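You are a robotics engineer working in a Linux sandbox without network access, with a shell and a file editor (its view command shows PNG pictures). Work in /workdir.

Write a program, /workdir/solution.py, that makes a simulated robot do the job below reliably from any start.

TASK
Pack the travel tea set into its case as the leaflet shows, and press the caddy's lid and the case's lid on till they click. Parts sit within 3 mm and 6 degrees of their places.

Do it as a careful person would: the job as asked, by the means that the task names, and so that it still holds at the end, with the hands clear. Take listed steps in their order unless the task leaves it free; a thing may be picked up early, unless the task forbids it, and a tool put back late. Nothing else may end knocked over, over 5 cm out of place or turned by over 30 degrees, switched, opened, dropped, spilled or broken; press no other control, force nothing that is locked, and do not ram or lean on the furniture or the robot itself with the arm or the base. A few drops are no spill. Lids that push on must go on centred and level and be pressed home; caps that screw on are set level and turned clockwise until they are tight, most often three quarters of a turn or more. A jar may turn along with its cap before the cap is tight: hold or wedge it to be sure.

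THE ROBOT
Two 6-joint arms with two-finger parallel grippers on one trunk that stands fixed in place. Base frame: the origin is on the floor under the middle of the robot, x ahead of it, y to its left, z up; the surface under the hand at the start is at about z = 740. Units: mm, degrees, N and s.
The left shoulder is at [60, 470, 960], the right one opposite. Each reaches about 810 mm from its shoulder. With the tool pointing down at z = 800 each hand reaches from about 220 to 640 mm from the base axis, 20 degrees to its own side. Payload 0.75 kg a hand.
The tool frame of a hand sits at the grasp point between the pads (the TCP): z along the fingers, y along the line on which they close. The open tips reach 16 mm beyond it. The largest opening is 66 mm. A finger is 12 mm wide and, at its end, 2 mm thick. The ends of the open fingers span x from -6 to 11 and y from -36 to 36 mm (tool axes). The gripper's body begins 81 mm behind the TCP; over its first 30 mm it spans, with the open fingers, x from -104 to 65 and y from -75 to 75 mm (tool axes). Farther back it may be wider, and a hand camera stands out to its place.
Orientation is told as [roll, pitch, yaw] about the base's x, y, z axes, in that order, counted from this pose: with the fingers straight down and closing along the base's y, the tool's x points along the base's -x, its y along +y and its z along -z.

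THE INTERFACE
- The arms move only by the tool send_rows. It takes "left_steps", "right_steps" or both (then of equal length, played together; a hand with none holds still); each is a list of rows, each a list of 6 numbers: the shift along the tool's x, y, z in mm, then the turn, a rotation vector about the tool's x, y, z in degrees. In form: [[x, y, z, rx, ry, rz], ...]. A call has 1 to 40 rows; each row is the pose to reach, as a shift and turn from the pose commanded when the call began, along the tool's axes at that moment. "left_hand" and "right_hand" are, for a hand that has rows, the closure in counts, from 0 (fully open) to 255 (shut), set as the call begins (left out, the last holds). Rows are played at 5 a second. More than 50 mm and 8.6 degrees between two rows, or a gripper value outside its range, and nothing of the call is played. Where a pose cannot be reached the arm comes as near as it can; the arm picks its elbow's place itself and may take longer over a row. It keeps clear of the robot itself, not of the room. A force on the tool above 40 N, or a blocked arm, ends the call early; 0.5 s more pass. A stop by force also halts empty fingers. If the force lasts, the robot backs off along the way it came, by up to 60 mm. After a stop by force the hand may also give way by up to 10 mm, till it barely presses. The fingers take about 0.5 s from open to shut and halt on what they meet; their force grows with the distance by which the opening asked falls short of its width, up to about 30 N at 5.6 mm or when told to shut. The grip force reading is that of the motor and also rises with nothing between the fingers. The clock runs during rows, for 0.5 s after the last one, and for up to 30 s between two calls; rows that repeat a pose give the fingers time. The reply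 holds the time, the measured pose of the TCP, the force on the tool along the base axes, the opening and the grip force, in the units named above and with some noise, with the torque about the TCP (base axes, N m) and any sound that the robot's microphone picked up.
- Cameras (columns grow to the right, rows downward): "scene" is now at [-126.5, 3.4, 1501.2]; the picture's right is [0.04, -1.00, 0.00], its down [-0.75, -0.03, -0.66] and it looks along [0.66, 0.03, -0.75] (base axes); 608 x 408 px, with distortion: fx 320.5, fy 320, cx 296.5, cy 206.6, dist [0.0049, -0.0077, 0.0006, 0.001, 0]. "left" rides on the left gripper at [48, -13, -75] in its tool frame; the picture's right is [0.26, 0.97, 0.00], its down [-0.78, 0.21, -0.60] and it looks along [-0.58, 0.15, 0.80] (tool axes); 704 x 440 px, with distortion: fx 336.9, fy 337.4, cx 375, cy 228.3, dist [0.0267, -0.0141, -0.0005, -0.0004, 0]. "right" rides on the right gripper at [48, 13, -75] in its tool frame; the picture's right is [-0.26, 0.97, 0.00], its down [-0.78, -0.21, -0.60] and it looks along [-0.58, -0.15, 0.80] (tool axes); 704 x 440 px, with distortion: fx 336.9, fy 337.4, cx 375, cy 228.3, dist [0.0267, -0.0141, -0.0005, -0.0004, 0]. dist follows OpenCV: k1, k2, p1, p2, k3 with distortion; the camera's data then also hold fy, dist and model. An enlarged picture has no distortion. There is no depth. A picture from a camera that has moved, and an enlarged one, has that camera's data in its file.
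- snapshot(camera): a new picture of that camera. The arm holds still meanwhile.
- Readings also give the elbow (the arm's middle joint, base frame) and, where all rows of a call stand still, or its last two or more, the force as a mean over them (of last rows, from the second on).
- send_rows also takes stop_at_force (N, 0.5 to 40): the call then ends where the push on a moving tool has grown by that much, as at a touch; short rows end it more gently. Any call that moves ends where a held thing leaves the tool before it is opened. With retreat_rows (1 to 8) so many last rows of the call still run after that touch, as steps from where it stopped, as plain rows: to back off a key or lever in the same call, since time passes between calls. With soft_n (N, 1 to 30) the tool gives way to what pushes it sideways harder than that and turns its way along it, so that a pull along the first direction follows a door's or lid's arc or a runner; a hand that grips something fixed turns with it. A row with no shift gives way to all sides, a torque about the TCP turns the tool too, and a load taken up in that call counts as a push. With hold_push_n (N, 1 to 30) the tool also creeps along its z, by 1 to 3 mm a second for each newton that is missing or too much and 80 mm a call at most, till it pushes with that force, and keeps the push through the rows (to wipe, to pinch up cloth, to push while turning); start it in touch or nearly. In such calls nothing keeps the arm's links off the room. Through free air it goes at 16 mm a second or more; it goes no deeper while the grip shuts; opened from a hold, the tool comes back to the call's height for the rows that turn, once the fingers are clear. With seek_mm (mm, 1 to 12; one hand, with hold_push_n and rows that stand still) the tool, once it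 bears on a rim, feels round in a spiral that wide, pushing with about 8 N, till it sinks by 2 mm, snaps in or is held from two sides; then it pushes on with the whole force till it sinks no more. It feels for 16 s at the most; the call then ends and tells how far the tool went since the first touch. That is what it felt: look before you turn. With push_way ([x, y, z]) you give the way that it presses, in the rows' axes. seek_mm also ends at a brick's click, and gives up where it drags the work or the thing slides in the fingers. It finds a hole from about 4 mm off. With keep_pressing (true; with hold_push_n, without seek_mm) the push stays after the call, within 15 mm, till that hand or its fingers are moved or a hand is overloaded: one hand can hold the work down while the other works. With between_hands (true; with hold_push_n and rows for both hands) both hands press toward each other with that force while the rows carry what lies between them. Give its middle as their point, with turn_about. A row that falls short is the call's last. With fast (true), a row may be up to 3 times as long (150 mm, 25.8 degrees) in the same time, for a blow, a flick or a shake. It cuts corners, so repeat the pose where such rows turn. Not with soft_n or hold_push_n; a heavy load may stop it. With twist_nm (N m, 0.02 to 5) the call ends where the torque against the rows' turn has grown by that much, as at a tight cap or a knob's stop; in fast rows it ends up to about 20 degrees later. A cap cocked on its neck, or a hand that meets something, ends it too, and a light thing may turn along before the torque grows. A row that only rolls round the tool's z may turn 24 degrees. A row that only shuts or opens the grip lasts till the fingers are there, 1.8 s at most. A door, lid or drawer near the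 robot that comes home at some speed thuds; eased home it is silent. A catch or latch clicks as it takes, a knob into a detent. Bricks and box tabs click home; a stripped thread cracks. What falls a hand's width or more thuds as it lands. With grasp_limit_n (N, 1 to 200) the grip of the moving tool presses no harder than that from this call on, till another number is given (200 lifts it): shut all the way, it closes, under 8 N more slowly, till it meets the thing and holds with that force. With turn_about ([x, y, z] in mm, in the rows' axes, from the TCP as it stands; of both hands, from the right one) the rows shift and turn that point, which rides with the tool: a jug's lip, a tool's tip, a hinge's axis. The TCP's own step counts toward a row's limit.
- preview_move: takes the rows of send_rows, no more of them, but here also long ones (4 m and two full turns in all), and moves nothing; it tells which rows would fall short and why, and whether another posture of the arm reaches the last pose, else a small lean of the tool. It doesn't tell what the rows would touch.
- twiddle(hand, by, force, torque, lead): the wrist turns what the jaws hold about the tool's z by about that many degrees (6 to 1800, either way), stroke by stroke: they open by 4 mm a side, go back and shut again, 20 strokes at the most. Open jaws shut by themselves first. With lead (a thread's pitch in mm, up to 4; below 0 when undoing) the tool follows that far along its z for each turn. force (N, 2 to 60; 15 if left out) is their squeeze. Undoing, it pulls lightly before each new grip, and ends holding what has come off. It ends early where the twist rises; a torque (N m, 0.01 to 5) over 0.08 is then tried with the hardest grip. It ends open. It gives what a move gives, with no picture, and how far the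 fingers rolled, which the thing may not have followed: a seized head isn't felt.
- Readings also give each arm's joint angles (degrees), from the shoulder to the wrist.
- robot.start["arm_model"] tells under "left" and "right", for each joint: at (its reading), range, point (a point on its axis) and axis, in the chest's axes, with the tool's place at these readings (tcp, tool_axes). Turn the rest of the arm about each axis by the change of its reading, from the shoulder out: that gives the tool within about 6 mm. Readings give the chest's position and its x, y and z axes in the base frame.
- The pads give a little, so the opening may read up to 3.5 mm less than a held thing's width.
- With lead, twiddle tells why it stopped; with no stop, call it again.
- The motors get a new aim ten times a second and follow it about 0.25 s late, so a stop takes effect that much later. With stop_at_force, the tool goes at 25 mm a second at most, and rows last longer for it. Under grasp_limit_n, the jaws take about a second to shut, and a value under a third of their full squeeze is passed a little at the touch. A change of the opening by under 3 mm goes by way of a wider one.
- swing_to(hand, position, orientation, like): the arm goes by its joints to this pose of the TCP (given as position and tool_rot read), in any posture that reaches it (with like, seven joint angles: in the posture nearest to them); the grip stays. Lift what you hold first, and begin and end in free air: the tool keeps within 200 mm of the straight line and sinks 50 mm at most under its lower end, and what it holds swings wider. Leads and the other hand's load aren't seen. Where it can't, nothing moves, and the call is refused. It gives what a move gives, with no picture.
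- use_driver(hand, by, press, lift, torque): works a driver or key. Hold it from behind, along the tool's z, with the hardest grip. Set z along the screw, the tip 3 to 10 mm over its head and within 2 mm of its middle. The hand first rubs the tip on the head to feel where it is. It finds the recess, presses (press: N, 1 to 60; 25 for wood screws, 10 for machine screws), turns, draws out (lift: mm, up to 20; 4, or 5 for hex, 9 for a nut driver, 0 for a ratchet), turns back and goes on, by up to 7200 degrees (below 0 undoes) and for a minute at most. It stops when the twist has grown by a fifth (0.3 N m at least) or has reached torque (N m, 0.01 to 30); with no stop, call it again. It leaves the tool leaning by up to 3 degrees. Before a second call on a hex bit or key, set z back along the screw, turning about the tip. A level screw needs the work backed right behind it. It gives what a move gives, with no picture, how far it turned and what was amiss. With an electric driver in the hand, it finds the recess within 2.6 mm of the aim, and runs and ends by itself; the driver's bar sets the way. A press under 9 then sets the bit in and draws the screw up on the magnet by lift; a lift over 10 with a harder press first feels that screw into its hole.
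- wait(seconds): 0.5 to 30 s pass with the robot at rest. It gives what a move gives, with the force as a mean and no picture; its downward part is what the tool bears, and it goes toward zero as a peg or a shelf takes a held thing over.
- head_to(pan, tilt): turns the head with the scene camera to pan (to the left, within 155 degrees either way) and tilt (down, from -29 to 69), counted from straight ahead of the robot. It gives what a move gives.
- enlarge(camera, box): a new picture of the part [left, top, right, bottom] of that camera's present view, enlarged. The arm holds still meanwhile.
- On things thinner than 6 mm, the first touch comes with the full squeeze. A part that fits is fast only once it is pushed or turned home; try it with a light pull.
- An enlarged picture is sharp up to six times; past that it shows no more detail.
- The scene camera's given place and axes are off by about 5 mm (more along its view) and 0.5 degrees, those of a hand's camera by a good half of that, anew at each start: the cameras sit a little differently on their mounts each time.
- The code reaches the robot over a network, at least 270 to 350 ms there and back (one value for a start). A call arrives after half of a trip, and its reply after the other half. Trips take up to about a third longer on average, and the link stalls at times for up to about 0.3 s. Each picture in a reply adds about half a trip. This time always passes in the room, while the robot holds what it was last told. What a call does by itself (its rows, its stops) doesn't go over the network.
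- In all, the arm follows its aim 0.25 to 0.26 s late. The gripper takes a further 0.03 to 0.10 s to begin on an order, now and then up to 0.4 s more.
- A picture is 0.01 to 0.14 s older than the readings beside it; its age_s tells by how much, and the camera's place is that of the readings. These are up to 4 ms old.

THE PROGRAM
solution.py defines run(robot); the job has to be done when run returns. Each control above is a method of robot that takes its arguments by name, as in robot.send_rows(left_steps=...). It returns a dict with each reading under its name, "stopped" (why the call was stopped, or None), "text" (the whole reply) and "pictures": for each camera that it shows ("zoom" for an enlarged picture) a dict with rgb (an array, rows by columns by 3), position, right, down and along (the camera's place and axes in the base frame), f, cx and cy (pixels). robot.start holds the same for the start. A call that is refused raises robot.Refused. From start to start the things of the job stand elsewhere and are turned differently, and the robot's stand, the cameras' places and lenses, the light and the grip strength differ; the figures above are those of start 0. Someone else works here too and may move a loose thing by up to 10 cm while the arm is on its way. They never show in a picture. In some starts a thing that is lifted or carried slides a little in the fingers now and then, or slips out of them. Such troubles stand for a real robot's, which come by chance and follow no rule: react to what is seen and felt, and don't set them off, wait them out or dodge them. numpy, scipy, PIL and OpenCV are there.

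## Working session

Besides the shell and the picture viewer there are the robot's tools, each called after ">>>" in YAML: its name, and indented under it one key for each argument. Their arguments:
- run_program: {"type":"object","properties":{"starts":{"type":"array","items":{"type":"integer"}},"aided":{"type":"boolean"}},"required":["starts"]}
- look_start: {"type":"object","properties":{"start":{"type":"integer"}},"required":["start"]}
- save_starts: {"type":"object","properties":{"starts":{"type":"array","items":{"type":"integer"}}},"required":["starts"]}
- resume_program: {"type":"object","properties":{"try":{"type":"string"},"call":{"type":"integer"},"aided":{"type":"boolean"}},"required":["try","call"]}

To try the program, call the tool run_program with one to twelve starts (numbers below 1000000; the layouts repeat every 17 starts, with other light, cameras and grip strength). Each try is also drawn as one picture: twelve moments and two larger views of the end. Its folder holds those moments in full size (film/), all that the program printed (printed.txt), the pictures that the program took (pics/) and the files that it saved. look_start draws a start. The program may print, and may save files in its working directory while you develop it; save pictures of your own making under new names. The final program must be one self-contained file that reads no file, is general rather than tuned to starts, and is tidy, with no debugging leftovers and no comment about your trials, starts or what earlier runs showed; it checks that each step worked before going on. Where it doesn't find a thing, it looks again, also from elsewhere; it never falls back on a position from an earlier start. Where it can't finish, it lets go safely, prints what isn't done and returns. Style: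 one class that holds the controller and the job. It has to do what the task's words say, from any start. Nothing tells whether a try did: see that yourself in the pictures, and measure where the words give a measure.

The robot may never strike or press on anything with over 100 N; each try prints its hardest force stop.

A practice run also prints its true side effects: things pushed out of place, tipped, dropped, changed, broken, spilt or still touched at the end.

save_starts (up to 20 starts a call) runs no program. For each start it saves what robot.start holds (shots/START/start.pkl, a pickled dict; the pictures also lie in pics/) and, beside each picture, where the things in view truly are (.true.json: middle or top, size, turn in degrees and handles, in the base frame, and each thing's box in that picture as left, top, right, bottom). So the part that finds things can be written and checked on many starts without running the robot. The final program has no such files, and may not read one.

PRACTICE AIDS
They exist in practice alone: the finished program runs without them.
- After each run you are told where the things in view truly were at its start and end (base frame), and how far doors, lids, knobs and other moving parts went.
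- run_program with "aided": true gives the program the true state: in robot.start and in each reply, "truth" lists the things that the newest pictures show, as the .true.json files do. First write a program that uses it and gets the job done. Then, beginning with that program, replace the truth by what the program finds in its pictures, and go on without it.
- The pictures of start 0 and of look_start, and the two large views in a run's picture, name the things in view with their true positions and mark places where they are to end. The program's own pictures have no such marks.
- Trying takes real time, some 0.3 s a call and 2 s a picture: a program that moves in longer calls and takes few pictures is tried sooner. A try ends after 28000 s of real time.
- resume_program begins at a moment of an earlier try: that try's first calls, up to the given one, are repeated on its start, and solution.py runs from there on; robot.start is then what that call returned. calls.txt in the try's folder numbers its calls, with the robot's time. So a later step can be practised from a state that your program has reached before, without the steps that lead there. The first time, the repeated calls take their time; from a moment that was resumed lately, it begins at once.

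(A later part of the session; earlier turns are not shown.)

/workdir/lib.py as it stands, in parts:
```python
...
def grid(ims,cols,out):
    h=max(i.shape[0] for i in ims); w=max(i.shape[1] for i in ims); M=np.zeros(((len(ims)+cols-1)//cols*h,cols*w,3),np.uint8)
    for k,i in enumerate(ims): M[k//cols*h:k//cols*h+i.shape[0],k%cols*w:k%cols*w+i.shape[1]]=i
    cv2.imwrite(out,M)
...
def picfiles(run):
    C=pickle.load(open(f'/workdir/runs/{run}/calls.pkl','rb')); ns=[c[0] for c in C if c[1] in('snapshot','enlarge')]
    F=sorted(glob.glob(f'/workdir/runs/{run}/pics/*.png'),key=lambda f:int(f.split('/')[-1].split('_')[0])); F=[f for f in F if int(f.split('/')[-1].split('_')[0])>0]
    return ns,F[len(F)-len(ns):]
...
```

```bash
cd /workdir; cat p4_vision.py p3_models.py
```

```text
# ---------------------------------------------------------------- pictures

def sample(image, pixels):
    pixels = np.asarray(pixels, np.float32)
    if pixels.ndim == 2:
        return sample(image, pixels[None])[0]
    return cv2.remap(image, pixels, None, cv2.INTER_LINEAR, borderMode=cv2.BORDER_REPLICATE)


class Fit:
    """A thing's pose in a camera's frame, what the picture tells of it, and how well it matches."""

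    def __init__(self, frame, information, score, seen):
        self.frame, self.information, self.score, self.seen = frame, information, score, seen


class Picture:
    """One picture, with the pose of its camera (x right, y down, z along the view)."""
    STRIDE = 0.5   # pixels between samples across an edge

    def __init__(self, data):
        self.rgb = np.asarray(data['rgb'])
        self.size = np.array(self.rgb.shape[1::-1])
        self.focal = np.array([data['f'], data.get('fy', data['f'])], float)
        self.centre = np.array([data['cx'], data['cy']], float)
        self.lens = np.asarray(data.get('dist', np.zeros(5)), float)
        axes = np.array([data['right'], data['down'], data['along']], float).T
        self.camera = pose(data['position'], Rotation.from_matrix(axes).as_matrix())
        self.smooth = cv2.GaussianBlur(self.rgb.astype(np.float32), (0, 0), 0.7)
        self.screens = []   # (shape, pose in the camera's frame) of what may hide other things

    def pixels(self, points):
        flat = np.clip(points[..., :2] / np.maximum(points[..., 2:], 1e-3), -1.6, 1.6)
        x, y = flat[..., 0], flat[..., 1]
        k1, k2, p1, p2, k3 = self.lens
        r2 = x * x + y * y
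        gain = 1 + r2 * (k1 + r2 * (k2 + r2 * k3))
        bent = np.stack([x * gain + 2 * p1 * x * y + p2 * (r2 + 2 * x * x),
                         y * gain + 2 * p2 * x * y + p1 * (r2 + 2 * y * y)], axis=-1)
        return bent * self.focal + self.centre

    def holds(self, pixels, border=3):
        return np.all((pixels > border) & (pixels < self.size - 1 - border), axis=-1)

    def visible_edges(self, shape, frame):
        eye = inverse(frame)[:3, 3]
        edges = shape.edges(eye)
        points = apply(frame, edges[:, :3]) + self.outward(edges, frame) * edges[:, 9:10]
        keep = self.holds(self.pixels(points)) & (points[:, 2] > 10)
        if not shape.hollow:
            keep[keep] = ~shape.hides(apply(inverse(frame), points[keep]), eye)
        return edges[keep][self.unscreened(points[keep])]

    def unscreened(self, points):
        keep = np.ones(len(points), bool)
        for other, where in self.screens:
            back = inverse(where)
            keep[keep] = ~other.hides(apply(back, points[keep]), back[:3, 3], start=0.0)
        return keep

    @staticmethod
    def outward(edges, frame):
        way = unit(np.cross(edges[:, 3:6] @ frame[:3, :3].T, apply(frame, edges[:, :3])))
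        return way * np.sign(np.sum(way * (edges[:, 6:9] @ frame[:3, :3].T), axis=1))[:, None]

    def trace(self, edges, frame):
        """Pixels and outward normals of edge points, and how a twist moves them along these."""
        out = self.outward(edges, frame)
        points = apply(frame, edges[:, :3]) + out * edges[:, 9:10]
        pixels = self.pixels(points)
        slopes = np.stack([self.pixels(points + 0.1 * axis) - pixels for axis in np.eye(3)], axis=-1) / 0.1
        tangent = unit(np.einsum('nij,nj->ni', slopes, edges[:, 3:6] @ frame[:3, :3].T))
        normals = np.c_[-tangent[:, 1], tangent[:, 0]]
        normals *= np.sign(np.einsum('ni,nij,nj->n', normals, slopes, out))[:, None]
        pull = np.einsum('ni,nij->nj', normals, slopes)
        return pixels, normals, np.c_[pull, np.cross(points - frame[:3, 3], pull) * RAD]

    def responses(self, edges, pixels, normals, reach):
        """Contrast across each edge, at offsets of up to reach pixels: from 0 (none) toward 1."""
        count = int(np.ceil(reach / self.STRIDE))
        offsets = np.arange(-count - 2, count + 3) * self.STRIDE
        spots = pixels[:, None] + offsets[:, None] * normals[:, None]
        tangents = np.c_[-normals[:, 1], normals[:, 0]][:, None]
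        colour = sum(sample(self.smooth, spots + side * tangents) for side in (-1.5, 0, 1.5)) / 3
        change = colour[:, 4:] - colour[:, :-4]
        light = change.mean(axis=2)
        tint = norm(change - light[..., None])
        signed = np.where(edges[:, 10:] == 0, np.abs(light), np.maximum(light * edges[:, 10:], -0.3 * light * edges[:, 10:]))
        contrast = np.hypot(signed, tint) / (colour.mean(axis=(1, 2))[:, None] + 40)
        return offsets[2:-2], contrast / (contrast + 0.06) * self.holds(spots[:, 2:-2], 1)

    def ridges(self, edges, pixels, normals, reach):
        """The responses where they peak, and the exact offsets of these peaks."""
        offsets, response = self.responses(edges, pixels, normals, reach + self.STRIDE)
        before, here, after = response[:, :-2], response[:, 1:-1], response[:, 2:]
        peak = (here >= before) & (here > after)
        exact = offsets[1:-1] + self.STRIDE * np.clip(0.5 * (before - after) / (before - 2 * here + after - 1e-9), -1, 1)
        return exact, here * peak

    def guess(self, shape, frame, doubt, tries=1500, best=3):
        """Poses within the doubt (a covariance) whose edges fall on those of the picture."""
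        edges = self.visible_edges(shape, frame)
        if len(edges) < 12:
            return []
        pixels, normals, slopes = self.trace(edges, frame)
        random = np.random.default_rng(0)
        root = np.linalg.cholesky(doubt)
        width = np.sqrt(np.mean((slopes @ root) ** 2) * 6)
        exact, strength = self.ridges(edges, pixels, normals, min(3.5 * width, 45) + 3)
        half, rows = exact.shape[1] // 2, np.arange(len(edges))
        draws = random.normal(size=(tries, 6)) * 1.2
        for blur in np.geomspace(max(width / 3, 1.5), 1.0, 4):
            span = np.arange(-int(4 * blur), int(4 * blur) + 1)
            near = np.max([np.roll(strength, k, axis=1) * np.exp(-0.5 * (k * self.STRIDE / blur) ** 2) for k in span], axis=0)
            columns = np.clip(np.rint(draws @ (slopes @ root).T / self.STRIDE).astype(int) + half, 0, 2 * half)
            merit = near[rows, columns].mean(axis=1) - 0.004 * np.sum(draws ** 2, axis=1)
            leaders = draws[np.argsort(-merit)[:tries // 15]]
            local = np.linalg.inv(np.eye(6) + (slopes @ root).T @ (slopes @ root) / len(edges) / (0.4 * blur) ** 2)
            draws = np.vstack([leaders, np.repeat(leaders, 14, axis=0)
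                               + random.normal(size=(14 * len(leaders), 6)) @ np.linalg.cholesky(local).T * 0.6])
        kept = []
        for twist in leaders @ root.T:
            if len(kept) < best and all(np.std(slopes @ (twist - other)) > 1.5 for other in kept):
                kept.append(twist)
        return [nudged(frame, twist) for twist in kept]

    def refine(self, shape, frame, expected, doubt, blurs=(3, 2.2, 1.5, 1.2, 1, 1)):
        """Pulls the edges onto those of the picture, held toward the expected pose by its doubt."""
        prior = np.linalg.inv(doubt)
        for step, blur in enumerate(blurs):
            if step % 3 == 0:
                edges = self.visible_edges(shape, frame)
                if len(edges) < 12:
                    return None
            pixels, normals, slopes = self.trace(edges, frame)
            exact, strength = self.ridges(edges, pixels, normals, 2.5 * blur)
            merit = strength ** 2 * np.exp(-0.5 * (exact / (1.3 * blur)) ** 2)
            pick = np.arange(len(edges)), merit.argmax(axis=1)
            miss, found = exact[pick], strength[pick]
            mark_miss, mark_slopes = [part / (0.4 + norm(frame[:3, 3]) / 500) for part in shape.marks(self, frame)]
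            pull = mark_slopes.T @ mark_miss + prior @ gap(frame, expected)
            twist = np.zeros(6)
            for _ in range(3):
                weight = 1.5 * found ** 2 / (1 + ((miss - slopes @ twist) / (0.6 * blur)) ** 2) ** 2
                information = slopes.T @ (slopes * weight[:, None]) + mark_slopes.T @ mark_slopes
                twist = np.linalg.solve(information + prior, slopes.T @ (miss * weight) + pull)
            frame = nudged(frame, twist)
        score = np.mean(found * np.exp(-0.5 * ((miss - slopes @ twist) / 0.9) ** 2))
        return Fit(frame, information, score * np.exp(-0.5 * (norm(mark_miss - mark_slopes @ twist) / 4) ** 2), len(edges))

    def fit(self, shape, expected, doubt, start=None):
        """The best match of a shape near the expected pose (in the camera's frame), or None."""
        starts = self.guess(shape, expected, doubt) if start is None else self.guess(shape, *start)
        fits = [self.refine(shape, frame, expected, doubt) for frame in starts]

        def merit(fit):
            off = gap(expected, fit.frame)
            return fit.score - 0.003 * off @ np.linalg.solve(doubt, off)
        return max(filter(None, fits), key=merit, default=None)



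def stitched(tiles):
    """One picture from enlarged parts of a view."""
    parts = [Picture(tile) for tile in tiles]
    focal = parts[0].focal[0]
    low = np.min([-part.centre / part.focal for part in parts], axis=0) * focal
    high = np.max([(part.size - part.centre) / part.focal for part in parts], axis=0) * focal
    width, height = (high - low).astype(int)
    rgb = np.zeros((height, width, 3), np.uint8)
    for part in parts:
        scale = focal / part.focal
        cv2.warpAffine(part.rgb, np.c_[np.diag(scale), -low - scale * part.centre], (width, height), rgb,
                       cv2.INTER_LINEAR, cv2.BORDER_TRANSPARENT)
    return Picture(dict(tiles[0], rgb=rgb, cx=-low[0], cy=-low[1]))


Sighting = namedtuple('Sighting', 'merit kind pose seen')   # its pose in the base's frame and in the camera's


class Overview:
    """A picture of the table, searched in the base frame."""

    def __init__(self, picture, camera_pose):
        self.picture, self.camera_pose, self.back = picture, camera_pose, inverse(camera_pose)
        grid = level_grid(TABLE, 8)[7:-10, 20:-8].reshape(-1, 3)
        self.table = np.median(self.shades(grid[self.holds(grid)]), axis=0)

    def holds(self, points):
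        seen = apply(self.back, points)
        return self.picture.holds(self.picture.pixels(seen)) & (seen[..., 2] > 10)

    def shades(self, points):
        """Colours as logarithms: red against green, blue against green, and green."""
        colour = np.log(sample(self.picture.smooth, self.picture.pixels(apply(self.back, points))) + 5)
        return colour @ np.array([[1, 0, 0], [-1, -1, 1], [0, 1, 0]])

    def oddness(self, kind, where, contents=()):
        """How far the colour at this pose is from that of the kind, in leeways."""
        spots, shade, leeway = COLOURS[kind]
        self.picture.screens = [(part.shape, self.back @ where @ part.local) for part in contents]
        spots = apply(where, spots)[self.picture.unscreened(apply(self.back @ where, spots))]
        return norm((np.median(self.shades(spots), axis=0) - self.table - shade) / leeway) if len(spots) else np.inf

    def bare(self, grid):
        """At which of these points the table shows."""
        return self.holds(grid) & (norm((self.shades(grid) - self.table) / (0.09, 0.09, 0.8)) < 1)

    def candidates(self, kind, level):
        """Poses, best first, at which the picture has edges like the upper ones of the kind."""
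        shape = SHAPES[kind]
        edges = shape.fixed_edges[np.abs(shape.fixed_edges[:, 2] - shape.fixed_edges[0, 2]) < 2]
        pitch = 2 if shape.radius < 60 else 4
        grid = level_grid(level + edges[0, 2], pitch)
        along_x, along_y = np.gradient(cv2.GaussianBlur(self.shades(grid), (0, 0), 0.6), axis=(0, 1))
        power = np.sum((along_x + 1j * along_y) ** 2, axis=2) * self.holds(grid)
        field = power / (np.abs(power) + 0.002)
        half = int(shape.radius / pitch) + 2
        yaws = np.arange(0, shape.period, 150 * pitch / shape.radius) if shape.period else [0]
        scores = []
        for yaw in yaws:
            points, outward = [part @ rot(Z * yaw)[:2].T for part in (edges[:, :3], edges[:, 6:9])]
            cells = np.rint((points + outward * edges[:, 9:10]) / pitch).astype(int) + half
            kernel = np.zeros((2 * half + 1, 2 * half + 1), complex)
            np.add.at(kernel, tuple(cells.T), (outward @ [1, 1j]) ** 2 / len(edges))
            scores.append(correlate(field, kernel, 'same', 'fft').real)
        best = np.max(scores, axis=0)
        peaks = np.argwhere((best == cv2.dilate(best, np.ones((7, 7)))) & (best > 0.1))
        return [upright(*grid[i, j, :2], level, yaws[np.argmax([score[i, j] for score in scores])])
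                for i, j in sorted(peaks, key=lambda peak: -best[tuple(peak)])[:150]]

    def sightings(self, kind, count, level=TABLE, contents=()):
        """Where things of a kind seem to stand. A filled case shows too little to tell its ends apart."""
        places, found = self.candidates(kind, level), []
        if contents:
            places = [where @ upright(0, 0, 0, 180 * (where[:, 0] @ contents[0].parent.pose[:, 0] < 0)) for where in places]
        doubt = both(self.back) @ spread((4, 4, 6), (2, 2, 4)) @ both(self.back).T
        for where in islice((where for where in places if self.oddness(kind, where, contents) < 3.5), count + 3):
            fit = self.picture.fit(SHAPES[kind], self.back @ where, doubt)
            if fit:
                where = self.camera_pose @ fit.frame
                merit = fit.score - 0.06 * self.oddness(kind, where, contents) ** 2
                eye, ray = self.camera_pose[:3, 3], where[:3, 3] - self.camera_pose[:3, 3]
                found.append(Sighting(merit, kind, upright(*eye + ray * (level - eye[2]) / ray[2], yaw_of(where)), fit.frame))
        return found

FOAM_TOP = 38.0
WELLS = {'pot': (-61, 20.5, 37, 8), 'cups 1': (12, 33, 25, 14.5), 'cups 2': (72, 33, 25, 14.5),
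         'persimmon': (16, -32, 20, 24), 'caddy': (72, -30, 23, 8)}   # x, y, radius, floor
SLOT = (-56, -42, 44, 12, 31)                                         # x, y, half length, half width, floor

SHAPES = {
    'case': Shell(
        [ring(r, FOAM_TOP, 1, centre=(x, y), count=round(1.5 * r)) for x, y, r, _ in WELLS.values()]
        + [rectangle(*SLOT[2:4], FOAM_TOP, 1, centre=SLOT[:2], corner=2),
           rectangle(105, 65, FOAM_TOP, -1, corner=7, pitch=5)],
        [rectangle(106.5, 66.5, 30, -1, corner=8, pitch=5), rectangle(109.7, 69.7, 0.3, corner=10, pitch=8)],
        30, FOAM_TOP, lambda p: in_block(p, 104, 64, FOAM_TOP - 1) | in_block(p, 109, 69, 29, 9), period=360),
    'pitcher': Round(
        [(0, 0), (34, 0), (36, 2), (36, 55), (33.5, 55), (33.5, 4), (0, 4)],
        [ring(35, 54, 0, 1.2), ring(35, 54, 0, -1.2)], clear=True),
    'teapot': Round(
        [(0, 0), (30, 0), (32.5, 3), (32.5, 36), (37, 36), (37, 46), (33.5, 46), (33.5, 39), (29.5, 39), (29.5, 4), (0, 4)],
        [ring(36.5, 45.5, -1, 0.5), ring(33.5, 46, 1), ring(29.5, 39, 1)], [((32.5, 4), (32.5, 34))]),
    'strainer': Round(
        [(0, 0), (28.5, 0), (28.5, 28), (32.5, 28), (32.5, 30), (25.5, 30), (25.5, 3), (0, 3)],
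        [ring(32.5, 30, -1), ring(25.5, 30, 1)], [((28.5, 2), (28.5, 26))]),
    'teapot lid': Round(
        [(0, 0), (24, 0), (24, 6), (32.5, 6), (32.5, 8), (6, 15), (5, 18), (7.5, 20), (7.5, 26), (6, 28), (0, 28)],
        [ring(32, 7.5, -1, 0.5), ring(6, 28, 0, count=24)]),
    'cup': Round(
        [(0, 0), (15, 0), (15, 3), (17, 3), (26, 30), (24.3, 30), (15.3, 5), (0, 5)],
        [ring(25.5, 29.5, -1, 0.5)], [((17, 3), (26, 30))]),
    'caddy': Round(
        [(0, 0), (22, 0), (22, 47), (19.3, 47), (19.3, 57.5), (0, 57.5)],
        [ring(18.6, 57.8, 1), ring(21.9, 47), ring(22.1, 0.4, 1)], [((22.1, 2), (22.1, 44))]),
    'caddy lid': Round(
        [(0, 0), (22.4, 0), (22.4, 14.5), (21, 16), (0, 16)],
        [ring(20.9, 16.2), ring(22.3, 14.4), ring(22.3, 0.3)], [((22.3, 1), (22.3, 14))]),
    'persimmon': Fruit(18.9, 30, ring(7.2, 14.7, 0, 11.7), slant=3.2, calyx=28.1),
    'scoop': Shape(
        [line((-42, y, 17), (42, y, 17), Y * way, -1, pitch=3) for y, way in ((11, 1), (8.5, -1), (-8.5, 1), (-11, -1))]
        + [line((x, y - 1, 17), (x, y + 1, 17), X * np.sign(x), -1, pitch=0.5) for x in (-43, 43) for y in (-9.75, 9.75)]
        + [trough_end(x, radius) for x in (-43, 43) for radius in (8.5, 11)],
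        45, 17, lambda p: in_block(p, 42.7, 11, 16.7) & (np.abs(np.hypot(p[..., 1], np.minimum(p[..., 2] - 11, 0)) - 9.75) < 1),
        box=(43, 11), period=180),
    'case lid': Shell(
        [rectangle(109.7, 69.7, 68.6, corner=9, pitch=7), rectangle(110, 70, 0.3, corner=9, pitch=8),
         rectangle(43, 6.8, 90.2, 0, 2, corner=1, pitch=3)]
        + [rectangle(30.2, 10.2, 68.6, -1, centre=(0, y), corner=1, pitch=2.5) for y in (-42.1, 42.1)],
        [rectangle(109.7, 69.7, 0.3, corner=10, pitch=5), rectangle(109.7, 69.7, 68.6, corner=10, pitch=12)],
        68, 92, lambda p: in_block(p, 109, 69, 67.8, 9) | in_block(p, 44, 8, 91), period=180),
}

# Spots on each thing that show from above, their shade against the table's, and how much it varies.
Colour = namedtuple('Colour', 'spots shade leeway')
COLOURS = {
    'case': Colour([(x, y, FOAM_TOP) for x, y in [(-100, -20), (-100, 58), (-60, -23), (-20, -15), (-20, 55), (-6, -58),
                                                  (42, 0), (42, 58), (44, -56), (98, -58), (100, 0)]],
                   (0.34, -0.35, 0.2), (0.07, 0.07, 0.25)),
    'case lid': Colour(list(product((-90, -65, 65, 90), (-45, 0, 45), [68])), (0.14, 0.16, -0.13), (0.06, 0.05, 0.25)),
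    'pitcher': Colour(circle(35, 54), (0.27, -0.29, 0), (0.12, 0.12, 0.4)),
    'teapot': Colour(circle(35, 46), (0.02, 0.01, 0.33), (0.05, 0.05, 0.2)),
    'strainer': Colour(circle(29, 30), (0.19, 0.09, 0.57), (0.06, 0.06, 0.22)),
    'teapot lid': Colour(circle(22, 10), (0.01, 0, 0.4), (0.05, 0.05, 0.2)),
    'cup': Colour(circle(16, 29), (0.18, 0.07, 0.2), (0.05, 0.05, 0.3)),
    'caddy': Colour(circle(10, 57), (0.66, -0.93, -1.35), (0.25, 0.3, 0.5)),
    'caddy lid': Colour(circle(12, 16), (0.27, -0.2, 0.25), (0.13, 0.3, 0.55)),
    'persimmon': Colour(circle(14, 20), (0.63, -0.33, -0.15), (0.17, 0.14, 0.3)),
    'scoop': Colour(list(product((-35, -15, 15, 35), (-6, 0, 6), [17])), (0.31, -0.22, -0.37), (0.09, 0.09, 0.35)),
}


def fingers(opening):
    """The two fingers, about the point between their tips; their inner faces draw apart toward the hand."""
    def solid(points):
        back, x, y = -points[..., 2], points[..., 0], np.abs(points[..., 1]) - opening / 2
        bulge = np.clip(back - 42, 0, 12) * 0.85
        return ((back > -1) & (back < 85) & (y > 0.1 * back - 1) & (y < np.minimum(2.5 + 0.46 * back, 28))
                & (x > -6.2 - 0.37 * back) & (x < np.minimum(6 + 0.19 * back + bulge, 27)))

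    def spot(x, y, back):
        return [x, side * (y + opening / 2), -back]
    edges = []
    for side in (-1, 1):
        edges += [line(spot(5.2, 1.75, 1), spot(11.5, 16.9, 34), X + side * Y, 1, pitch=1.5),
                  line(spot(-5.5, 0.1, 1), spot(-17.7, 3.5, 34), -X - side * Y, 1, pitch=1.5),
                  line(spot(-4.5, 0, 0), spot(4.4, 0, 0), Z - side * Y, 1, pitch=0.5)]
    return Shape(edges, 64, -84, solid, hollow=True)


def hand_points(opening):
    """Points on the outside of the fingers and under the gripper's body."""
    finger = [(x, side * (opening / 2 + y), -back)
              for back in (0, 8, 16, 28, 42, 60, 80) for side in (-1, 1)
              for x in (-6 - 0.37 * back, 0, 6 + 0.3 * back) for y in (0.1 * back, min(2 + 0.46 * back, 28))]
    body = [(x, y, -z) for x in np.linspace(-108, 62, 8) for y in np.linspace(-75, 75, 7) for z in (95, 127)]
    return np.array(finger + body + [(52, y, -82) for y in (-25, 0, 25)], float)
```

```bash
cd /workdir; cat p2_shapes.py devwrap.py build.sh cl.py rs.py lib.py res.py ed.py
```

```text
# ---------------------------------------------------------------- shapes
# An edge is a set of rows: point (3), tangent (3), outward way (3), rounding radius, and the
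# step in brightness going outward (1 brighter, -1 darker, 0 not known).

def edge_rows(points, tangents, outward, rounding, step):
    rows = np.zeros((len(points), 11))
    rows[:, :3], rows[:, 3:6], rows[:, 6:9] = points, tangents, outward
    rows[:, 9], rows[:, 10] = rounding, step
    return rows


def ring(radius, z, step=0, rounding=0.0, centre=(0, 0), count=72):
    angle = (np.arange(count) + 0.5) * 2 * np.pi / count
    out = np.c_[np.cos(angle), np.sin(angle), np.zeros(count)]
    return edge_rows(out * radius + [*centre, z], np.cross(Z, out), out, rounding, step)


def circle(radius, z, count=12):
    return ring(radius, z, count=count)[:, :3]


def line(start, end, outward, step=0, rounding=0.0, pitch=4.0):
    start, end = np.array(start, float), np.array(end, float)
    count = max(2, round(norm(end - start) / pitch))
    share = (np.arange(count)[:, None] + 0.5) / count
    return edge_rows(start + share * (end - start), unit(end - start), outward, rounding, step)


def rectangle(half_x, half_y, z, step=0, rounding=0.0, centre=(0, 0), corner=0.0, pitch=4.0):
    middle = np.array([*centre, z], float)
    sides = [(X, half_x, Y, half_y), (-X, half_x, Y, half_y), (Y, half_y, X, half_x), (-Y, half_y, X, half_x)]
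    return np.vstack([line(middle + out * far - way * (half - corner), middle + out * far + way * (half - corner),
                           out, step, rounding, pitch) for out, far, way, half in sides])


def trough_end(x, radius):
    """The U at the end of the scoop's trough."""
    angle = np.linspace(0, np.pi, 14)
    out = np.c_[np.zeros(14), np.cos(angle), -np.sin(angle)]
    return edge_rows(out * radius + [x, 0, 11], np.cross(X, out), out, 0, 0)


def in_block(points, half_x, half_y, top, corner=0.0):
    beyond = np.maximum(np.abs(points[..., :2]) - [half_x - corner, half_y - corner], 0)
    return (norm(beyond) <= corner) & (points[..., 2] > 0) & (points[..., 2] < top)


class Shape:
    """What a thing looks like (its edges) and the room that it takes (solid)."""

    def __init__(self, edges, radius, height, solid, box=(0, 0), period=0, hollow=False):
        self.fixed_edges = np.vstack(edges)
        self.radius, self.height, self.solid = radius, height, solid
        self.box = np.array(box, float)   # half its length and width, unless it is round
        self.period = period              # the turn after which it looks the same, unless it is round
        self.hollow = hollow              # whether it leaves all its own edges in sight
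        self.outline = rectangle(*box, 0, pitch=10)[:, :3] if period else circle(radius, 0, 16)

    def twin(self, frame):
        """The turn nearest to this frame's among those that do not show on the thing."""
        yaw = yaw_of(frame)
        return upright(0, 0, 0, yaw - wrapped(yaw, self.period) if self.period else yaw)

    def distance(self, points):
        """How far points lie outside its footprint."""
        if not self.box.any():
            return norm(points[..., :2]) - self.radius
        beyond = np.abs(points[..., :2]) - self.box
        return norm(np.maximum(beyond, 0)) + np.minimum(beyond.max(axis=-1), 0)

    def edges(self, eye):
        return self.fixed_edges

    def marks(self, picture, frame):
        """How far, in mm, marks on the thing are seen from where they should be, and how a twist moves them."""
        return np.zeros(0), np.zeros((0, 6))

    def hides(self, points, eye, start=1.6):
        """Which of these points lie behind the thing, seen from the eye (all in its own frame)."""
        way = unit(eye - points)
        to_middle = Z * self.height / 2 - points
        ball = np.hypot(self.radius, self.height / 2)
        nearest = np.sum(to_middle * way, axis=1)
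        hidden = np.zeros(len(points), bool)
        near = (norm(to_middle - nearest[:, None] * way) < ball) & (nearest > -ball)
        along = np.maximum(nearest[near] - ball, start)[:, None] + np.arange(0, 2 * ball, max(0.9, ball / 70))
        along = np.minimum(along, norm(eye - points[near])[:, None])
        hidden[near] = self.solid(points[near, None] + along[..., None] * way[near, None]).any(axis=1)
        return hidden


class Round(Shape):
    """A turned part, given by its half section; flanks are the walls whose outline shows."""
    FINE = 4

    def __init__(self, section, rings, flanks=(), clear=False):
        self.section, self.flanks = np.array(section, float), flanks
        radius, height = self.section.max(axis=0)
        self.filled = np.zeros((int(height * self.FINE) + 4, int(radius * self.FINE) + 4), np.uint8)
        if not clear:
            cv2.fillPoly(self.filled, [np.int32(self.section * self.FINE + [0, 1])], 1)
            self.filled = cv2.erode(self.filled, np.ones((3, 3), np.uint8))
        super().__init__(rings, radius, height, self.within)

    def within(self, points):
        row = np.clip(points[..., 2] * self.FINE + 1, 0, len(self.filled) - 1).astype(int)
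        column = np.minimum(np.hypot(points[..., 0], points[..., 1]) * self.FINE, self.filled.shape[1] - 1)
        return self.filled[row, column.astype(int)] > 0

    def edges(self, eye):
        rows = [self.fixed_edges]
        for (r0, z0), (r1, z1) in self.flanks:
            cosine = (r0 + (eye[2] - z0) * (r1 - r0) / (z1 - z0)) / (np.hypot(eye[0], eye[1]) + 1e-9)
            for side in (-1, 1) if abs(cosine) < 0.9 else ():
                angle = np.arctan2(eye[1], eye[0]) + side * np.arccos(cosine)
                out = np.array([np.cos(angle), np.sin(angle), 0])
                rows.append(line(out * r0 + Z * z0, out * r1 + Z * z1, out, pitch=3.0))
        return np.vstack(rows)


class Shell(Shape):
    """One half of the case. Seen from low down, its sides tell more than its top."""
    CORNER = 9.5

    def __init__(self, top_edges, side_edges, wall, height, solid, period):
        super().__init__(top_edges, 130, height, solid, (110, 70), period)
        self.side_edges, self.wall = side_edges, wall

    def edges(self, eye):
        if eye[2] > 0.6 * norm(eye[:2]):
            return self.fixed_edges
        rows = list(self.side_edges)
        for way in product((-1, 1), repeat=2):
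            if np.sum(eye[:2] * way > self.box) == 1:
                spot = (self.box - self.CORNER) * way
                rows.append(line((*spot, 4), (*spot, self.wall - 4), (*way, 0), 0, self.CORNER, pitch=self.wall / 25))
        return np.vstack(rows)


class Fruit(Shape):
    """A plump thing: its outline runs lower on the side that faces the eye, and its calyx shows how it leans."""
    DISC = np.array([spot for spot in product(range(-16, 17), repeat=2) if np.hypot(*spot) < 16.5])

    def __init__(self, radius, height, outline, slant, calyx):
        super().__init__([outline], radius, height, lambda p: norm(p - Z * height / 2) < height / 2, hollow=True)
        self.slant, self.calyx = slant, calyx

    def marks(self, picture, frame):
        middle, calyx = apply(frame, [Z * self.height / 2, Z * self.calyx])
        across = unit(np.cross(middle, Y))
        axes = np.array([across, np.cross(unit(middle), across)])
        points = middle + self.DISC @ axes
        red, green, _ = np.log(sample(picture.smooth, picture.pixels(points)) + 5).T
        leaves = points[(red - green < 0.4 * np.percentile(red - green, 70)) & (red < np.percentile(red, 70) - 0.3)]
        leaves = leaves[picture.unscreened(leaves - self.radius * unit(leaves))]
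        if not 0.06 < len(leaves) / len(points) < 0.5:
            return super().marks(picture, frame)
        return axes @ (unit(leaves.mean(axis=0)) * norm(calyx) - calyx), axes @ lever(calyx - frame[:3, 3])[:3]

    def edges(self, eye):
        rows = self.fixed_edges.copy()
        facing = np.sum(unit(eye - rows[:, :3]) * rows[:, 6:9], axis=1)
        rows[:, 2] -= self.slant * np.clip(4 * facing, -1, 1)
        return rows


# ---- development wrapper
import pickle, traceback
NAMES={'fitted travel case':'case','glass pitcher':'pitcher','travel teapot':'teapot','china strainer':'strainer','travel teapot lid':'teapot lid','travel cup':'cup','pocket caddy':'caddy','clay persimmon':'persimmon','bamboo leaf scoop':'scoop','pocket caddy lid':'caddy lid','travel case lid':'case lid'}
np.set_printoptions(suppress=True,linewidth=200,precision=1)
class Proxy:
    def __init__(s,robot): s.r=robot; s.start=robot.start; s.Refused=robot.Refused; s.n=0; s.t=0; s.truth=robot.start.get('truth',[]); s.owner=None; s.calls=[]
    def __getattr__(s,name):
        def f(**k):
            s.n+=1; r=getattr(s.r,name)(**k); s.t=r.get('time',s.t); s.last=r
            s.calls.append((s.n,name,k,{a:b for a,b in r.items() if a not in('pictures',)},[(a.commanded,a.load and a.load.kind,0) for a in s.owner.arms]))
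            if r.get('pictures'): s.truth=r.get('truth',[])
            if r.get('heard'): s.owner.report('  HEARD',r['heard'])
            for a in r:
                if 'reach' in a: s.owner.report('  SHORT',r[a])
            if r.get('stopped'): s.owner.report('  STOPPED',r['stopped'])
            return r
        return f
class Dev(Packer):
    def __init__(s,robot):
        p=Proxy(robot); p.owner=s; s.f=open('log.txt','w'); s.log=[]; s.notes=[]; super().__init__(p)
    def report(s,*a):
        if s.robot.t: print(f'[{s.robot.n} {s.robot.t:.0f}s]',*a,file=s.f,flush=True)
        if not a[0].startswith((' ','packed')): print(f'[{s.robot.n}]',str(' '.join(map(str,a)))[:70])
    def err(s,thing):
        mid=apply(thing.pose,Z*thing.shape.height/2); c=[t for t in s.robot.truth if NAMES.get(t['name'])==thing.kind]
        if not c: return ''
        t=min(c,key=lambda t:norm(mid-t['centre'])); return f"{mid-t['centre']} t{tilt_of(thing.pose):.0f}/{t['tilt']}".replace('  ',' ')
    def measure(s,picture,camera,thing,*a,**k):
        before=thing.pose; cam=camera.pose; ok=super().measure(picture,camera,thing,*a,**k); f=s.last_fit
        s.log.append(dict(n=s.robot.n,kind=thing.kind,before=before,cam=cam,fit=f and f.frame,score=f and f.score,screens=[(t.kind,t.pose) for t in s.things if t is not thing and not t.lost]))
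        s.notes.append(f"{thing.kind} {f.score:.2f}/{f.seen} {s.err(thing)}" if f else f'{thing.kind} none'); return ok
    def flush(s,tag): s.report('   ',tag,' | '.join(s.notes)); s.notes=[]
    def inspect(s,arm,*a,**k):
        try: return super().inspect(arm,*a,**k)
        finally: s.flush('see')
    def identify(s,view,camera):
        super().identify(view,camera); n=len(s.notes); s.notes=s.notes[:2]; s.flush(f'identify {n} lost {[t.kind for t in s.things if t.lost]}')
    def grasp(s,part,plan):
        if plan: s.report('  grasp',part.kind,part.place[:2].round(),plan.arm.side,'lean',plan.lean,'cost',round(plan.cost))
        super().grasp(part,plan); s.report('   width',plan.arm.opening)
    skip=-1
    def persist(s,action,*a,**k):
        i=LEAFLET.index(a[0]) if a else -1
        if i<s.skip and action!=s.clear_hands: return
        if action==s.pack:
            for t in s.things: t.shape=None
            s.dump(i)
            for t in s.things: t.shape=SHAPES[t.kind]
        return super().persist(action,*a,**k)
    def dump(s,i):
        class P(pickle.Pickler):
            def persistent_id(p,o): return o.__name__ if isinstance(o,type) and globals().get(o.__name__) is o and o.__name__ in('Belief','Frame','Thing','Arm','Grip') else None
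        with open(f'state_{i}_{s.robot.n}.pkl','wb') as f: P(f,protocol=2).dump((i,s.robot.n,{k:v for k,v in s.__dict__.items() if k not in('robot','f','log','notes','last_fit')}))
    def restore(s,blob):
        import io,base64,zlib
        class U(pickle.Unpickler):
            def persistent_load(u,n): return globals()[n]
        s.skip,s.robot.n,d=U(io.BytesIO(zlib.decompress(base64.b64decode(blob)))).load(); k=s.skip; s.__dict__.update(d); s.skip=k
        for t in s.things: t.shape=SHAPES[t.kind]
    def pack(s,step):
        if step.kind=='case lid' and s.robot.truth and not hasattr(s,'told'):
            s.told=1; out=[]
            for a in s.arms: s.park(a)
            s.robot.snapshot(camera='scene'); c=[t for t in s.robot.truth if NAMES.get(t['name'])=='case'][0]; B=inverse(upright(*c['centre'][:2],740,c['yaw']))
            for t in s.robot.truth:
                k=NAMES.get(t['name'])
                if k and 'case' not in k:
                    p=apply(B,t['centre'])-Z*SHAPES[k].height/2; off=min((p-[*PLACES[x.place],x.foot] for x in LEAFLET if x.kind==k),key=norm); out.append(f"{k} {off[0]:.0f},{off[1]:.0f},{off[2]:.0f}"+(f" TILT{t['tilt']}" if t['tilt']>2 else ''))
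            s.report('  TRUE',' | '.join(out))
        super().pack(step)
def run(robot):
    if 'STATE' in globals(): robot.start.setdefault('pictures',{}); robot.start['pictures']={**{k:START_PIC for k in('left','right')},**robot.start['pictures']}
    d=Dev(robot)
    if 'STATE' in globals(): d.restore(STATE)
    try: d.run()
    except Exception: traceback.print_exc(file=d.f); raise
    finally: d.report('  end'); pickle.dump(d.log,open('log.pkl','wb')); pickle.dump(d.robot.calls,open('calls.pkl','wb'))
START_PIC=dict(rgb=np.zeros((8,8,3),np.uint8),f=1,cx=0,cy=0,right=X,down=Y,along=Z,position=Z)
cd /workdir; cat p[0-9]_*.py > solution.py; if [ "$1" = dev ]; then cat devwrap.py $2 >> solution.py; fi; python3 -m py_compile solution.py && wc -l solution.py
# python3 cl.py RUN a b : calls with readings
import sys,pickle,numpy as np
np.set_printoptions(suppress=True,precision=1,linewidth=200)
C=pickle.load(open(f'/workdir/runs/{sys.argv[1]}/calls.pkl','rb'))
for n,name,k,r,arms in C:
    if int(sys.argv[2])<=n<=int(sys.argv[3]):
        if name=='send_rows':
            s='left' if 'left_steps' in k else 'right'; R=np.array(k[s+'_steps'])
            print(n,s[0],len(R),'last',R[-1],k.get(s+'_hand',''),'pos',r[s+'_position'],'rot',r[s+'_tool_rot'],'F',r[s+'_wrist_force'],'w',r[s+'_gripper_width'],(r['stopped'] or '')[:40])
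        else: print(n,name,k.get('camera',k.get('hand','')),*[(t['centre'],t['tilt']) for t in r.get('truth',[]) if len(sys.argv)>4 and t['name'].endswith(sys.argv[4])][:6])
# python3 rs.py RUNPREFIX : retries and notable events for each try
import sys,glob,re
for f in sorted(glob.glob(f'/workdir/runs/{sys.argv[1]}*/log.txt')):
    out=[]; n=0; kind=None
    for l in open(f):
        c=re.match(r'\[(\d+)',l); c=c and c[1]
        if ' grasp ' in l: n=0; kind=re.search(r'grasp (.*?) \[',l)[1]
        if ' sits ' in l:
            n+=1
            if n==3: out.append(f'{c}:RETRY {kind}')
        if 'MOVED' in l:
            v=[float(x) for x in re.search(r'MOVED \[(.*?)\]',l)[1].split()]; out.append(f'{c}:mv {kind} {sum(x*x for x in v[:3])**.5:.0f}mm {sum(x*x for x in v[3:])**.5:.0f}d')
        if 'setback' in l: out.append(f'{c}:SB')
        if 'Traceback' in l or 'giving' in l: out.append('FAILED')
    print(f.split('/')[-2][4:],' | '.join(out))
import glob,pickle,json,time
exec(''.join(open(f).read() for f in sorted(glob.glob('/workdir/p[0-9]_*.py'))))
np.set_printoptions(suppress=True,linewidth=170,precision=2)
NAMES={'fitted travel case':'case','glass pitcher':'pitcher','travel teapot':'teapot','china strainer':'strainer','travel teapot lid':'teapot lid','travel cup':'cup','pocket caddy':'caddy','clay persimmon':'persimmon','bamboo leaf scoop':'scoop','pocket caddy lid':'caddy lid','travel case lid':'case lid'}
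def tpose(t): return upright(t['centre'][0],t['centre'][1],t['foot_top_z'][0],t['yaw'])
def draw(P,items,scale=2,crop=None,pad=25):
    im=cv2.resize(P.rgb[:,:,::-1],None,fx=scale,fy=scale,interpolation=cv2.INTER_CUBIC); allp=[]
    for shape,frame,col in items:
        e=P.visible_edges(shape,frame)
        if len(e)==0: continue
        px=P.trace(e,frame)[0]; allp.append(px)
        for u,v in px: cv2.circle(im,(int(((u+.5)*scale-.5)*8),int(((v+.5)*scale-.5)*8)),9,col,-1,cv2.LINE_AA,3)
    if crop and allp:
        p=np.vstack(allp); lo=np.maximum(p.min(0)-pad,0)*scale; hi=(p.max(0)+pad)*scale
        im=im[int(lo[1]):int(hi[1]),int(lo[0]):int(hi[0])]; k=crop/max(im.shape[:2]); im=cv2.resize(im,None,fx=k,fy=k,interpolation=cv2.INTER_AREA if k<1 else cv2.INTER_CUBIC)
    return im
def grid(ims,cols,out):
    h=max(i.shape[0] for i in ims); w=max(i.shape[1] for i in ims); M=np.zeros(((len(ims)+cols-1)//cols*h,cols*w,3),np.uint8)
    for k,i in enumerate(ims): M[k//cols*h:k//cols*h+i.shape[0],k%cols*w:k%cols*w+i.shape[1]]=i
    cv2.imwrite(out,M)
def survey_log(n):
    return pickle.load(open(glob.glob(f'/workdir/runs/01[56]_start{n}/log.pkl')[0],'rb'))
def picfiles(run):
    C=pickle.load(open(f'/workdir/runs/{run}/calls.pkl','rb')); ns=[c[0] for c in C if c[1] in('snapshot','enlarge')]
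    F=sorted(glob.glob(f'/workdir/runs/{run}/pics/*.png'),key=lambda f:int(f.split('/')[-1].split('_')[0])); F=[f for f in F if int(f.split('/')[-1].split('_')[0])>0]
    return ns,F[len(F)-len(ns):]
def loadpic(f):
    d=json.load(open(f[:-4]+'.json')); d['rgb']=cv2.imread(f)[:,:,::-1].copy(); return Picture(d)
def pic(run,n): return dict(zip(*picfiles(run)))[n]
def sheet(run,ns,cols=2,scale=1,box=None,out='v/a.png'):
    P=dict(zip(*picfiles(run))); ims=[cv2.imread(P[n]) for n in ns]
    if box: ims=[i[box[1]:box[3],box[0]:box[2]] for i in ims]
    grid([cv2.resize(i,None,fx=scale,fy=scale,interpolation=cv2.INTER_CUBIC if scale>1 else cv2.INTER_AREA) for i in ims],cols,out)
import sys,glob,base64,zlib,os
# python3 res.py TRYDIR STEP [extra.py]: builds a dev solution that resumes at that step; prints the call to resume from
f=sorted(glob.glob(f'runs/{sys.argv[1]}/state_{sys.argv[2]}_*.pkl'))[0]
open('state.tmp','w').write((open(sys.argv[3]).read() if len(sys.argv)>3 else '')+'\nSTATE=%r\n'%base64.b64encode(zlib.compress(open(f,'rb').read())))
os.system('bash build.sh dev state.tmp'); print('resume',sys.argv[1],'call',f.split('_')[-1][:-4])
def sub(f,a,b):
    s=open(f).read(); assert s.count(a)==1,(f,s.count(a),a); open(f,'w').write(s.replace(a,b))
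def between(f,a,b,new):
    s=open(f).read(); i=s.index(a); j=s.index(b,i); open(f,'w').write(s[:i]+new+s[j:])
```

```bash
cd /workdir; python3 rs.py 023; sed -n '/^\[20[0-9] /,/^\[25[0-9] /p' runs/023_start23/log.txt | cut -c1-230 | head -40
```

```text
start19 145:SB | 434:mv cup 4mm 5d
start21 35:SB | 37:mv teapot lid 6mm 5d | 147:SB | 558:RETRY caddy lid | 591:SB
start22 
start23 221:SB | 229:mv cup 18mm 0d | 256:mv cup 6mm 12d
start24 140:SB | 295:SB | 303:SB | 354:SB
start26 429:RETRY cup
start27 33:mv cup 3mm 5d | 337:SB
start28 183:mv strainer 4mm 2d | 240:mv cup 3mm 3d | 273:RETRY cup
start29 120:SB | 509:mv persimmon 5mm 2d | 539:RETRY persimmon | 571:SB | 627:SB
start30 321:mv cup 4mm 7d | 429:mv caddy lid 2mm 9d | 429:RETRY caddy lid
start31 32:SB | 108:SB | 265:SB | 273:SB | 301:SB | 309:SB | 415:mv cup 5mm 5d
start32 160:mv teapot 4mm 4d
[203 367s]   lower 0.5 [-0.9  0.5 -0.1 -0.   0.1  0.1]
[204 367s]     see case 0.69/88 [ 3.3 1.7 -0.7] t0/0 | strainer none | teapot lid 0.49/50 [2.4 1.1 0.3] t3/0
[204 367s]   sits teapot lid [-1.2  0.5  0.6] 2.6
[208 373s]     see case 0.74/169 [ 3.  1.5 -0.8] t0/0 | teapot lid 0.57/72 [ 2.4 1. -0.7] t2/0
[208 373s]   sits teapot lid [-0.8  0.2 -0.3] 1.6
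[208 373s] packed: teapot lid
[208 373s]   grasp cup [317. 224.] left lean 0 cost 1
[210 376s]     see cup 0.80/72 [ 2.2 2. -0.2] t0/0
[212 379s]     see cup 0.74/72 [ 1.8 2.4 -0.2] t0/0
[215 385s]    width 49.8
[217 387s]     see cup 0.52/59 [ 2.1 2.1 -0.4] t1/0
[219 391s]     see case 0.79/72 [ 2.9 1.4 -0.7] t0/0 | cup 0.59/59 [ 1.7 1.1 -1.4] t1/1
[221 394s]     see case 0.71/77 [ 2.7 1.6 -0.8] t0/0 | cup 0.15/58 [ 5.1 -3.7 -7.7] t1/28
[221 394s] setback: the cup is not where it was
[223 398s]     see cup 0.09/59 [ 5.8 -2.2 -6.2] t0/27
[229 408s]   MOVED [  5.7 -13.7 -10.7  -0.1   0.1   0.1] 0.06134987807700116 0.7886818690604969
[229 408s]     see cup 0.79/72 [ 3.2 1.4 -0.2] t0/0
[238 413s]     identify 12 lost [] case 0.80/334 [ 3.3 0.8 -0.5] t0/0 | cup 0.78/90 [ 4.5 2.2 -0. ] t0/0
[238 413s]   grasp cup [495. 196.] left lean 0 cost 1
[240 424s]     see cup 0.81/72 [ 3.3 1.1 -0. ] t0/0
[242 427s]     see cup 0.75/72 [2.9 1.2 0. ] t0/0
[250 440s]    width 50.8
```

```bash
cd /workdir; python3 cl.py 023_start23 205 225 cup | cut -c1-260
```

```text
205 l 2 last [ 0.5 -0.3 -4.1  0.1 -0.4 -0.1] 155 pos [383.3, 68.8, 835.1] rot [-0.6, -0.1, -45.6] F [3.2, -4.4, -0.8] w 25.6 
206 l 7 last [ 24.4  -1.4 -59.4   0.1  -0.1   0.1]  pos [365.5, 86.8, 893.4] rot [-0.6, -0.4, -45.7] F [2.9, -2.7, -0.5] w 25.6 
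207 l 2 last [0. 0. 0. 0. 0. 0.] 0 pos [365.4, 86.8, 893.7] rot [-0.6, -0.3, -45.7] F [-0.7, 0.5, -2.3] w 65.9 
208 snapshot left ([492.0, 195.0, 755.0], 0) ([586.0, 302.0, 755.0], 0) ([559.0, 427.0, 755.0], 0) ([315.0, 222.0, 755.0], 0) ([388.0, 475.0, 755.0], 0) ([493.0, 279.0, 755.0], 0)
209 l 8 last [162.3  60.   57.5  -0.1   1.   -0.6] 0 pos [295.1, 242.8, 841.7] rot [-0.8, -0.3, -45.0] F [-1.6, 2.0, 0.1] w 65.9 
210 snapshot left ([492.0, 195.0, 755.0], 0) ([586.0, 302.0, 755.0], 0) ([559.0, 427.0, 755.0], 0) ([315.0, 222.0, 755.0], 0) ([388.0, 475.0, 755.0], 0) ([493.0, 279.0, 755.0], 0)
211 l 5 last [-31.8   1.1  42.4  -0.1  -0.3   0.1]  pos [316.1, 222.3, 797.2] rot [-0.7, -0.1, -45.1] F [-4.3, 3.5, 0.5] w 65.9 
212 snapshot left ([492.0, 195.0, 755.0], 0) ([586.0, 302.0, 755.0], 0) ([559.0, 427.0, 755.0], 0) ([315.0, 222.0, 755.0], 0) ([388.0, 475.0, 755.0], 0) ([493.0, 279.0, 755.0], 0)
213 l 4 last [ 0.6  0.5  9.  -0.   0.  -0.1] 0 pos [316.6, 221.9, 787.6] rot [-0.7, 0.0, -45.1] F [-0.7, -0.2, -0.8] w 65.9 
214 l 4 last [ 1.5  0.2 12.6 -0.   0.2 -0. ]  pos [317.3, 221.5, 775.7] rot [-0.6, -0.2, -45.0] F [0.2, -0.4, 1.4] w 65.9 
215 l 2 last [0. 0. 0. 0. 0. 0.] 255 pos [317.1, 221.7, 775.7] rot [-0.7, -0.1, -45.0] F [-1.5, 1.8, 0.1] w 49.8 
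216 l 5 last [ -2.8  -0.4 -29.6   0.1  -0.7  -0.1]  pos [315.6, 222.9, 800.1] rot [-0.8, 0.2, -45.1] F [1.6, 0.2, -2.2] w 49.8 
217 snapshot left ([492.0, 195.0, 755.0], 0) ([586.0, 302.0, 755.0], 0) ([559.0, 427.0, 755.0], 0) ([313.0, 224.0, 780.0], 0) ([388.0, 475.0, 755.0], 0) ([493.0, 279.0, 755.0], 0)
218 l 12 last [-191.   -98.   -43.3    0.1   -0.4   15.5]  pos [384.7, 19.5, 847.4] rot [-0.4, -0.6, -60.6] F [-7.2, 9.2, -2.7] w 49.7 
219 snapshot left ([492.0, 195.0, 755.0], 0) ([586.0, 302.0, 755.0], 0) ([559.0, 427.0, 755.0], 0) ([383.0, 22.0, 828.0], 1) ([388.0, 475.0, 755.0], 0) ([493.0, 279.0, 755.0], 0)
220 l 6 last [-25.4  -0.1  28.1   0.2  -0.4   0.1]  pos [396.3, -4.6, 819.0] rot [-0.5, -0.7, -60.6] F [-3.0, 4.3, -0.3] w 47.9 
221 snapshot left ([492.0, 195.0, 755.0], 0) ([586.0, 302.0, 755.0], 0) ([559.0, 427.0, 755.0], 0) ([391.0, 3.0, 806.0], 28) ([388.0, 475.0, 755.0], 0) ([493.0, 279.0, 755.0], 0)
222 l 15 last [239.3  42.   21.8  -0.5   0.3 -15.6]  pos [316.3, 220.7, 798.8] rot [-0.5, -1.5, -45.2] F [-1.7, 1.9, 1.7] w 47.9 
223 snapshot left ([492.0, 195.0, 755.0], 0) ([586.0, 302.0, 755.0], 0) ([559.0, 427.0, 755.0], 0) ([310.0, 226.0, 784.0], 27) ([388.0, 475.0, 755.0], 0) ([493.0, 279.0, 755.0], 0)
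224 l 4 last [-0.4  0.6 16.6 -0.  -0.1 -0.1]  pos [316.6, 221.4, 779.0] rot [-0.4, -1.2, -45.0] F [-2.6, 1.7, -0.1] w 47.9 
225 l 3 last [ 0.8 -0.   3.8  0.   0.1 -0. ]  pos [317.3, 220.9, 774.8] rot [-0.4, -1.3, -45.0] F [0.6, -1.8, 0.7] w 47.9 
```

```bash
cd /workdir; python3 - <<'E'
from lib import *
ims=[]
for run,ns in (('023_start23',[219,221]),('023_start24',[295]),('023_start31',[265,301]),('023_start24',[354])):
    P=dict(zip(*picfiles(run)))
    for n in ns:
        if n in P: ims.append(cv2.imread(P[n])[60:400,180:560])
grid(ims,3,'v/a.png')
E
for r in 24:280:356 31:250:310; do IFS=: read s a b <<<$r; awk -v a=$a -v b=$b '{n=substr($1,2)+0; if(n>=a&&n<=b)print}' runs/023_start$s/log.txt | cut -c1-170; echo; done
```

```text
[280 491s]     see case 0.72/80 [ 0. -6.5 0.6] t0/0 | teapot lid 0.70/96 [ 0.1 -6.7 1.5] t1/0
[280 491s]   sits teapot lid [0.6 0.6 0.7] 0.9
[280 491s] packed: teapot lid
[280 491s]   grasp cup [379. 200.] left lean 0 cost 3
[284 501s]     see cup 0.81/72 [ 1.5 -5.1 -0.2] t0/0
[286 503s]     see cup 0.74/72 [ 1.4 -5. -0.1] t0/0
[289 509s]    width 50.0
[291 511s]     see cup 0.59/60 [ 0.6 -5.2 0.2] t0/0
[293 515s]     see case 0.81/85 [-1.1 -5.6 0.7] t0/0 | cup 0.68/60 [-1.8 -5.2 0.7] t1/1
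[295 517s]     see case 0.75/91 [-1.4 -5.1 0.7] t0/0 | cup 0.12/62 [ 0.1 -12.5 -3.5] t0/35
[295 517s] setback: the cup is not where it was
[297 522s]     see cup 0.08/59 [ 7.2 -10.1 -4.7] t0/34
[303 531s]     see cup 0.06/72 [ 18.4 -24.  -0.1] t0/0
[303 531s] setback: the cup is not where it was
[312 536s]     identify 12 lost [] case 0.82/335 [-1.5 -6.2 1. ] t0/0 | persimmon 0.79/72 [ 3. -3.6 -0. ] t0/0
[312 536s]   grasp cup [362. 219.] left lean 0 cost 2
[314 548s]     see cup 0.81/72 [ 1. -5.4 -0.1] t0/0
[316 550s]     see cup 0.74/72 [ 0.9 -5.2 0. ] t0/0
[324 564s]    width 50.3
[326 566s]     see cup 0.56/60 [ 1.4 -5.7 -0.1] t0/0
[328 570s]     see case 0.80/88 [-1.4 -6.3 1. ] t0/0 | cup 0.69/60 [-2. -6.  0.9] t1/0
[330 573s]     see case 0.75/91 [-1.3 -6.4 1.1] t0/0 | cup 0.71/60 [-2.2 -6.3 1.3] t0/0
[338 586s]   lower 13.5 [-0.5  1.   0.2 -0.  -0.   0. ]
[339 588s]   lower 4.5 [ 0.9 -0.5  2.9 -0.3 -0.3  0. ]
[340 588s]     see case 0.73/90 [-1.3 -6.1 1.3] t0/0 | cup 0.72/60 [-1.4 -6.  1.3] t1/1
[340 588s]   sits cup [ 1.4 -2.   7.5] 0.6
[344 594s]     see case 0.80/127 [-1.5 -6.3 1.2] t0/0 | cup 0.82/72 [-2.3 -6.4 0.7] t1/0
[344 594s]   sits cup [ 0.6 -1.1 -1. ] 0.5
[344 594s] packed: cup
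[344 594s]   grasp cup [464. 230.] left lean 15 cost 24
[346 598s]     see cup 0.74/90 [ 1.3 -5.7 0.1] t0/0
[348 601s]     see cup 0.68/90 [ 1. -5.4 0.3] t0/0
[353 610s]    width 49.8
[354 612s]   STOPPED stopped in row 5 (left hand): the held thing left the tool; the commanded pose is now the measured one
[354 612s] setback: the cup slipped out of the fingers

[250 432s]     see cup 0.71/90 [-3.1 -0.8 -0.3] t0/0
[252 434s]     see cup 0.67/72 [-3.2 -0.7 -0.5] t0/0
[259 446s]    width 50.5
[261 448s]     see cup 0.49/61 [-2.6 -0.1 0. ] t1/0
[263 452s]     see case 0.81/83 [-4. -0.9 0. ] t0/0 | cup 0.60/77 [-2.8 -1.9 -0.6] t2/4
[265 455s]     see case 0.71/90 [-3.9 -1. -0. ] t0/0 | cup 0.14/78 [ -1.9 -12.  -5.1] t0/45
[265 455s] setback: the cup is not where it was
[267 459s]     see cup 0.09/83 [ 5.6 -7.1 -5.2] t0/44
[273 468s]     see cup 0.07/90 [ 18.8 -23.7 -0.5] t0/0
[273 468s] setback: the cup is not where it was
[282 473s]     identify 12 lost [] case 0.82/334 [-4. -1.2 0.3] t0/0 | persimmon 0.72/72 [-2.1 1.5 0. ] t0/0
[282 473s]   grasp cup [378. 228.] left lean 5 cost 3
[284 484s]     see cup 0.69/90 [-2.4 -0. -0.1] t0/0
[286 487s]     see cup 0.71/72 [-2.6 0.1 -0.1] t0/0
[295 502s]    width 50.7
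[297 503s]     see cup 0.56/61 [-1.4 -0. -1.2] t1/0
[299 508s]     see case 0.79/84 [-4.1 -1.  0.4] t0/0 | cup 0.67/60 [-3.6 -1.2 -0. ] t1/0
[301 510s]     see case 0.70/89 [-4. -1.2 0.4] t0/0 | cup 0.13/64 [ 0.6 -11.7 -5.4] t0/45
[301 510s] setback: the cup is not where it was
[303 515s]     see cup 0.07/61 [ 7.7 -3.6 -5.2] t0/45
[309 524s]     see cup 0.08/90 [ 27.4 -12.9 -0.1] t0/0
[309 524s] setback: the cup is not where it was
```

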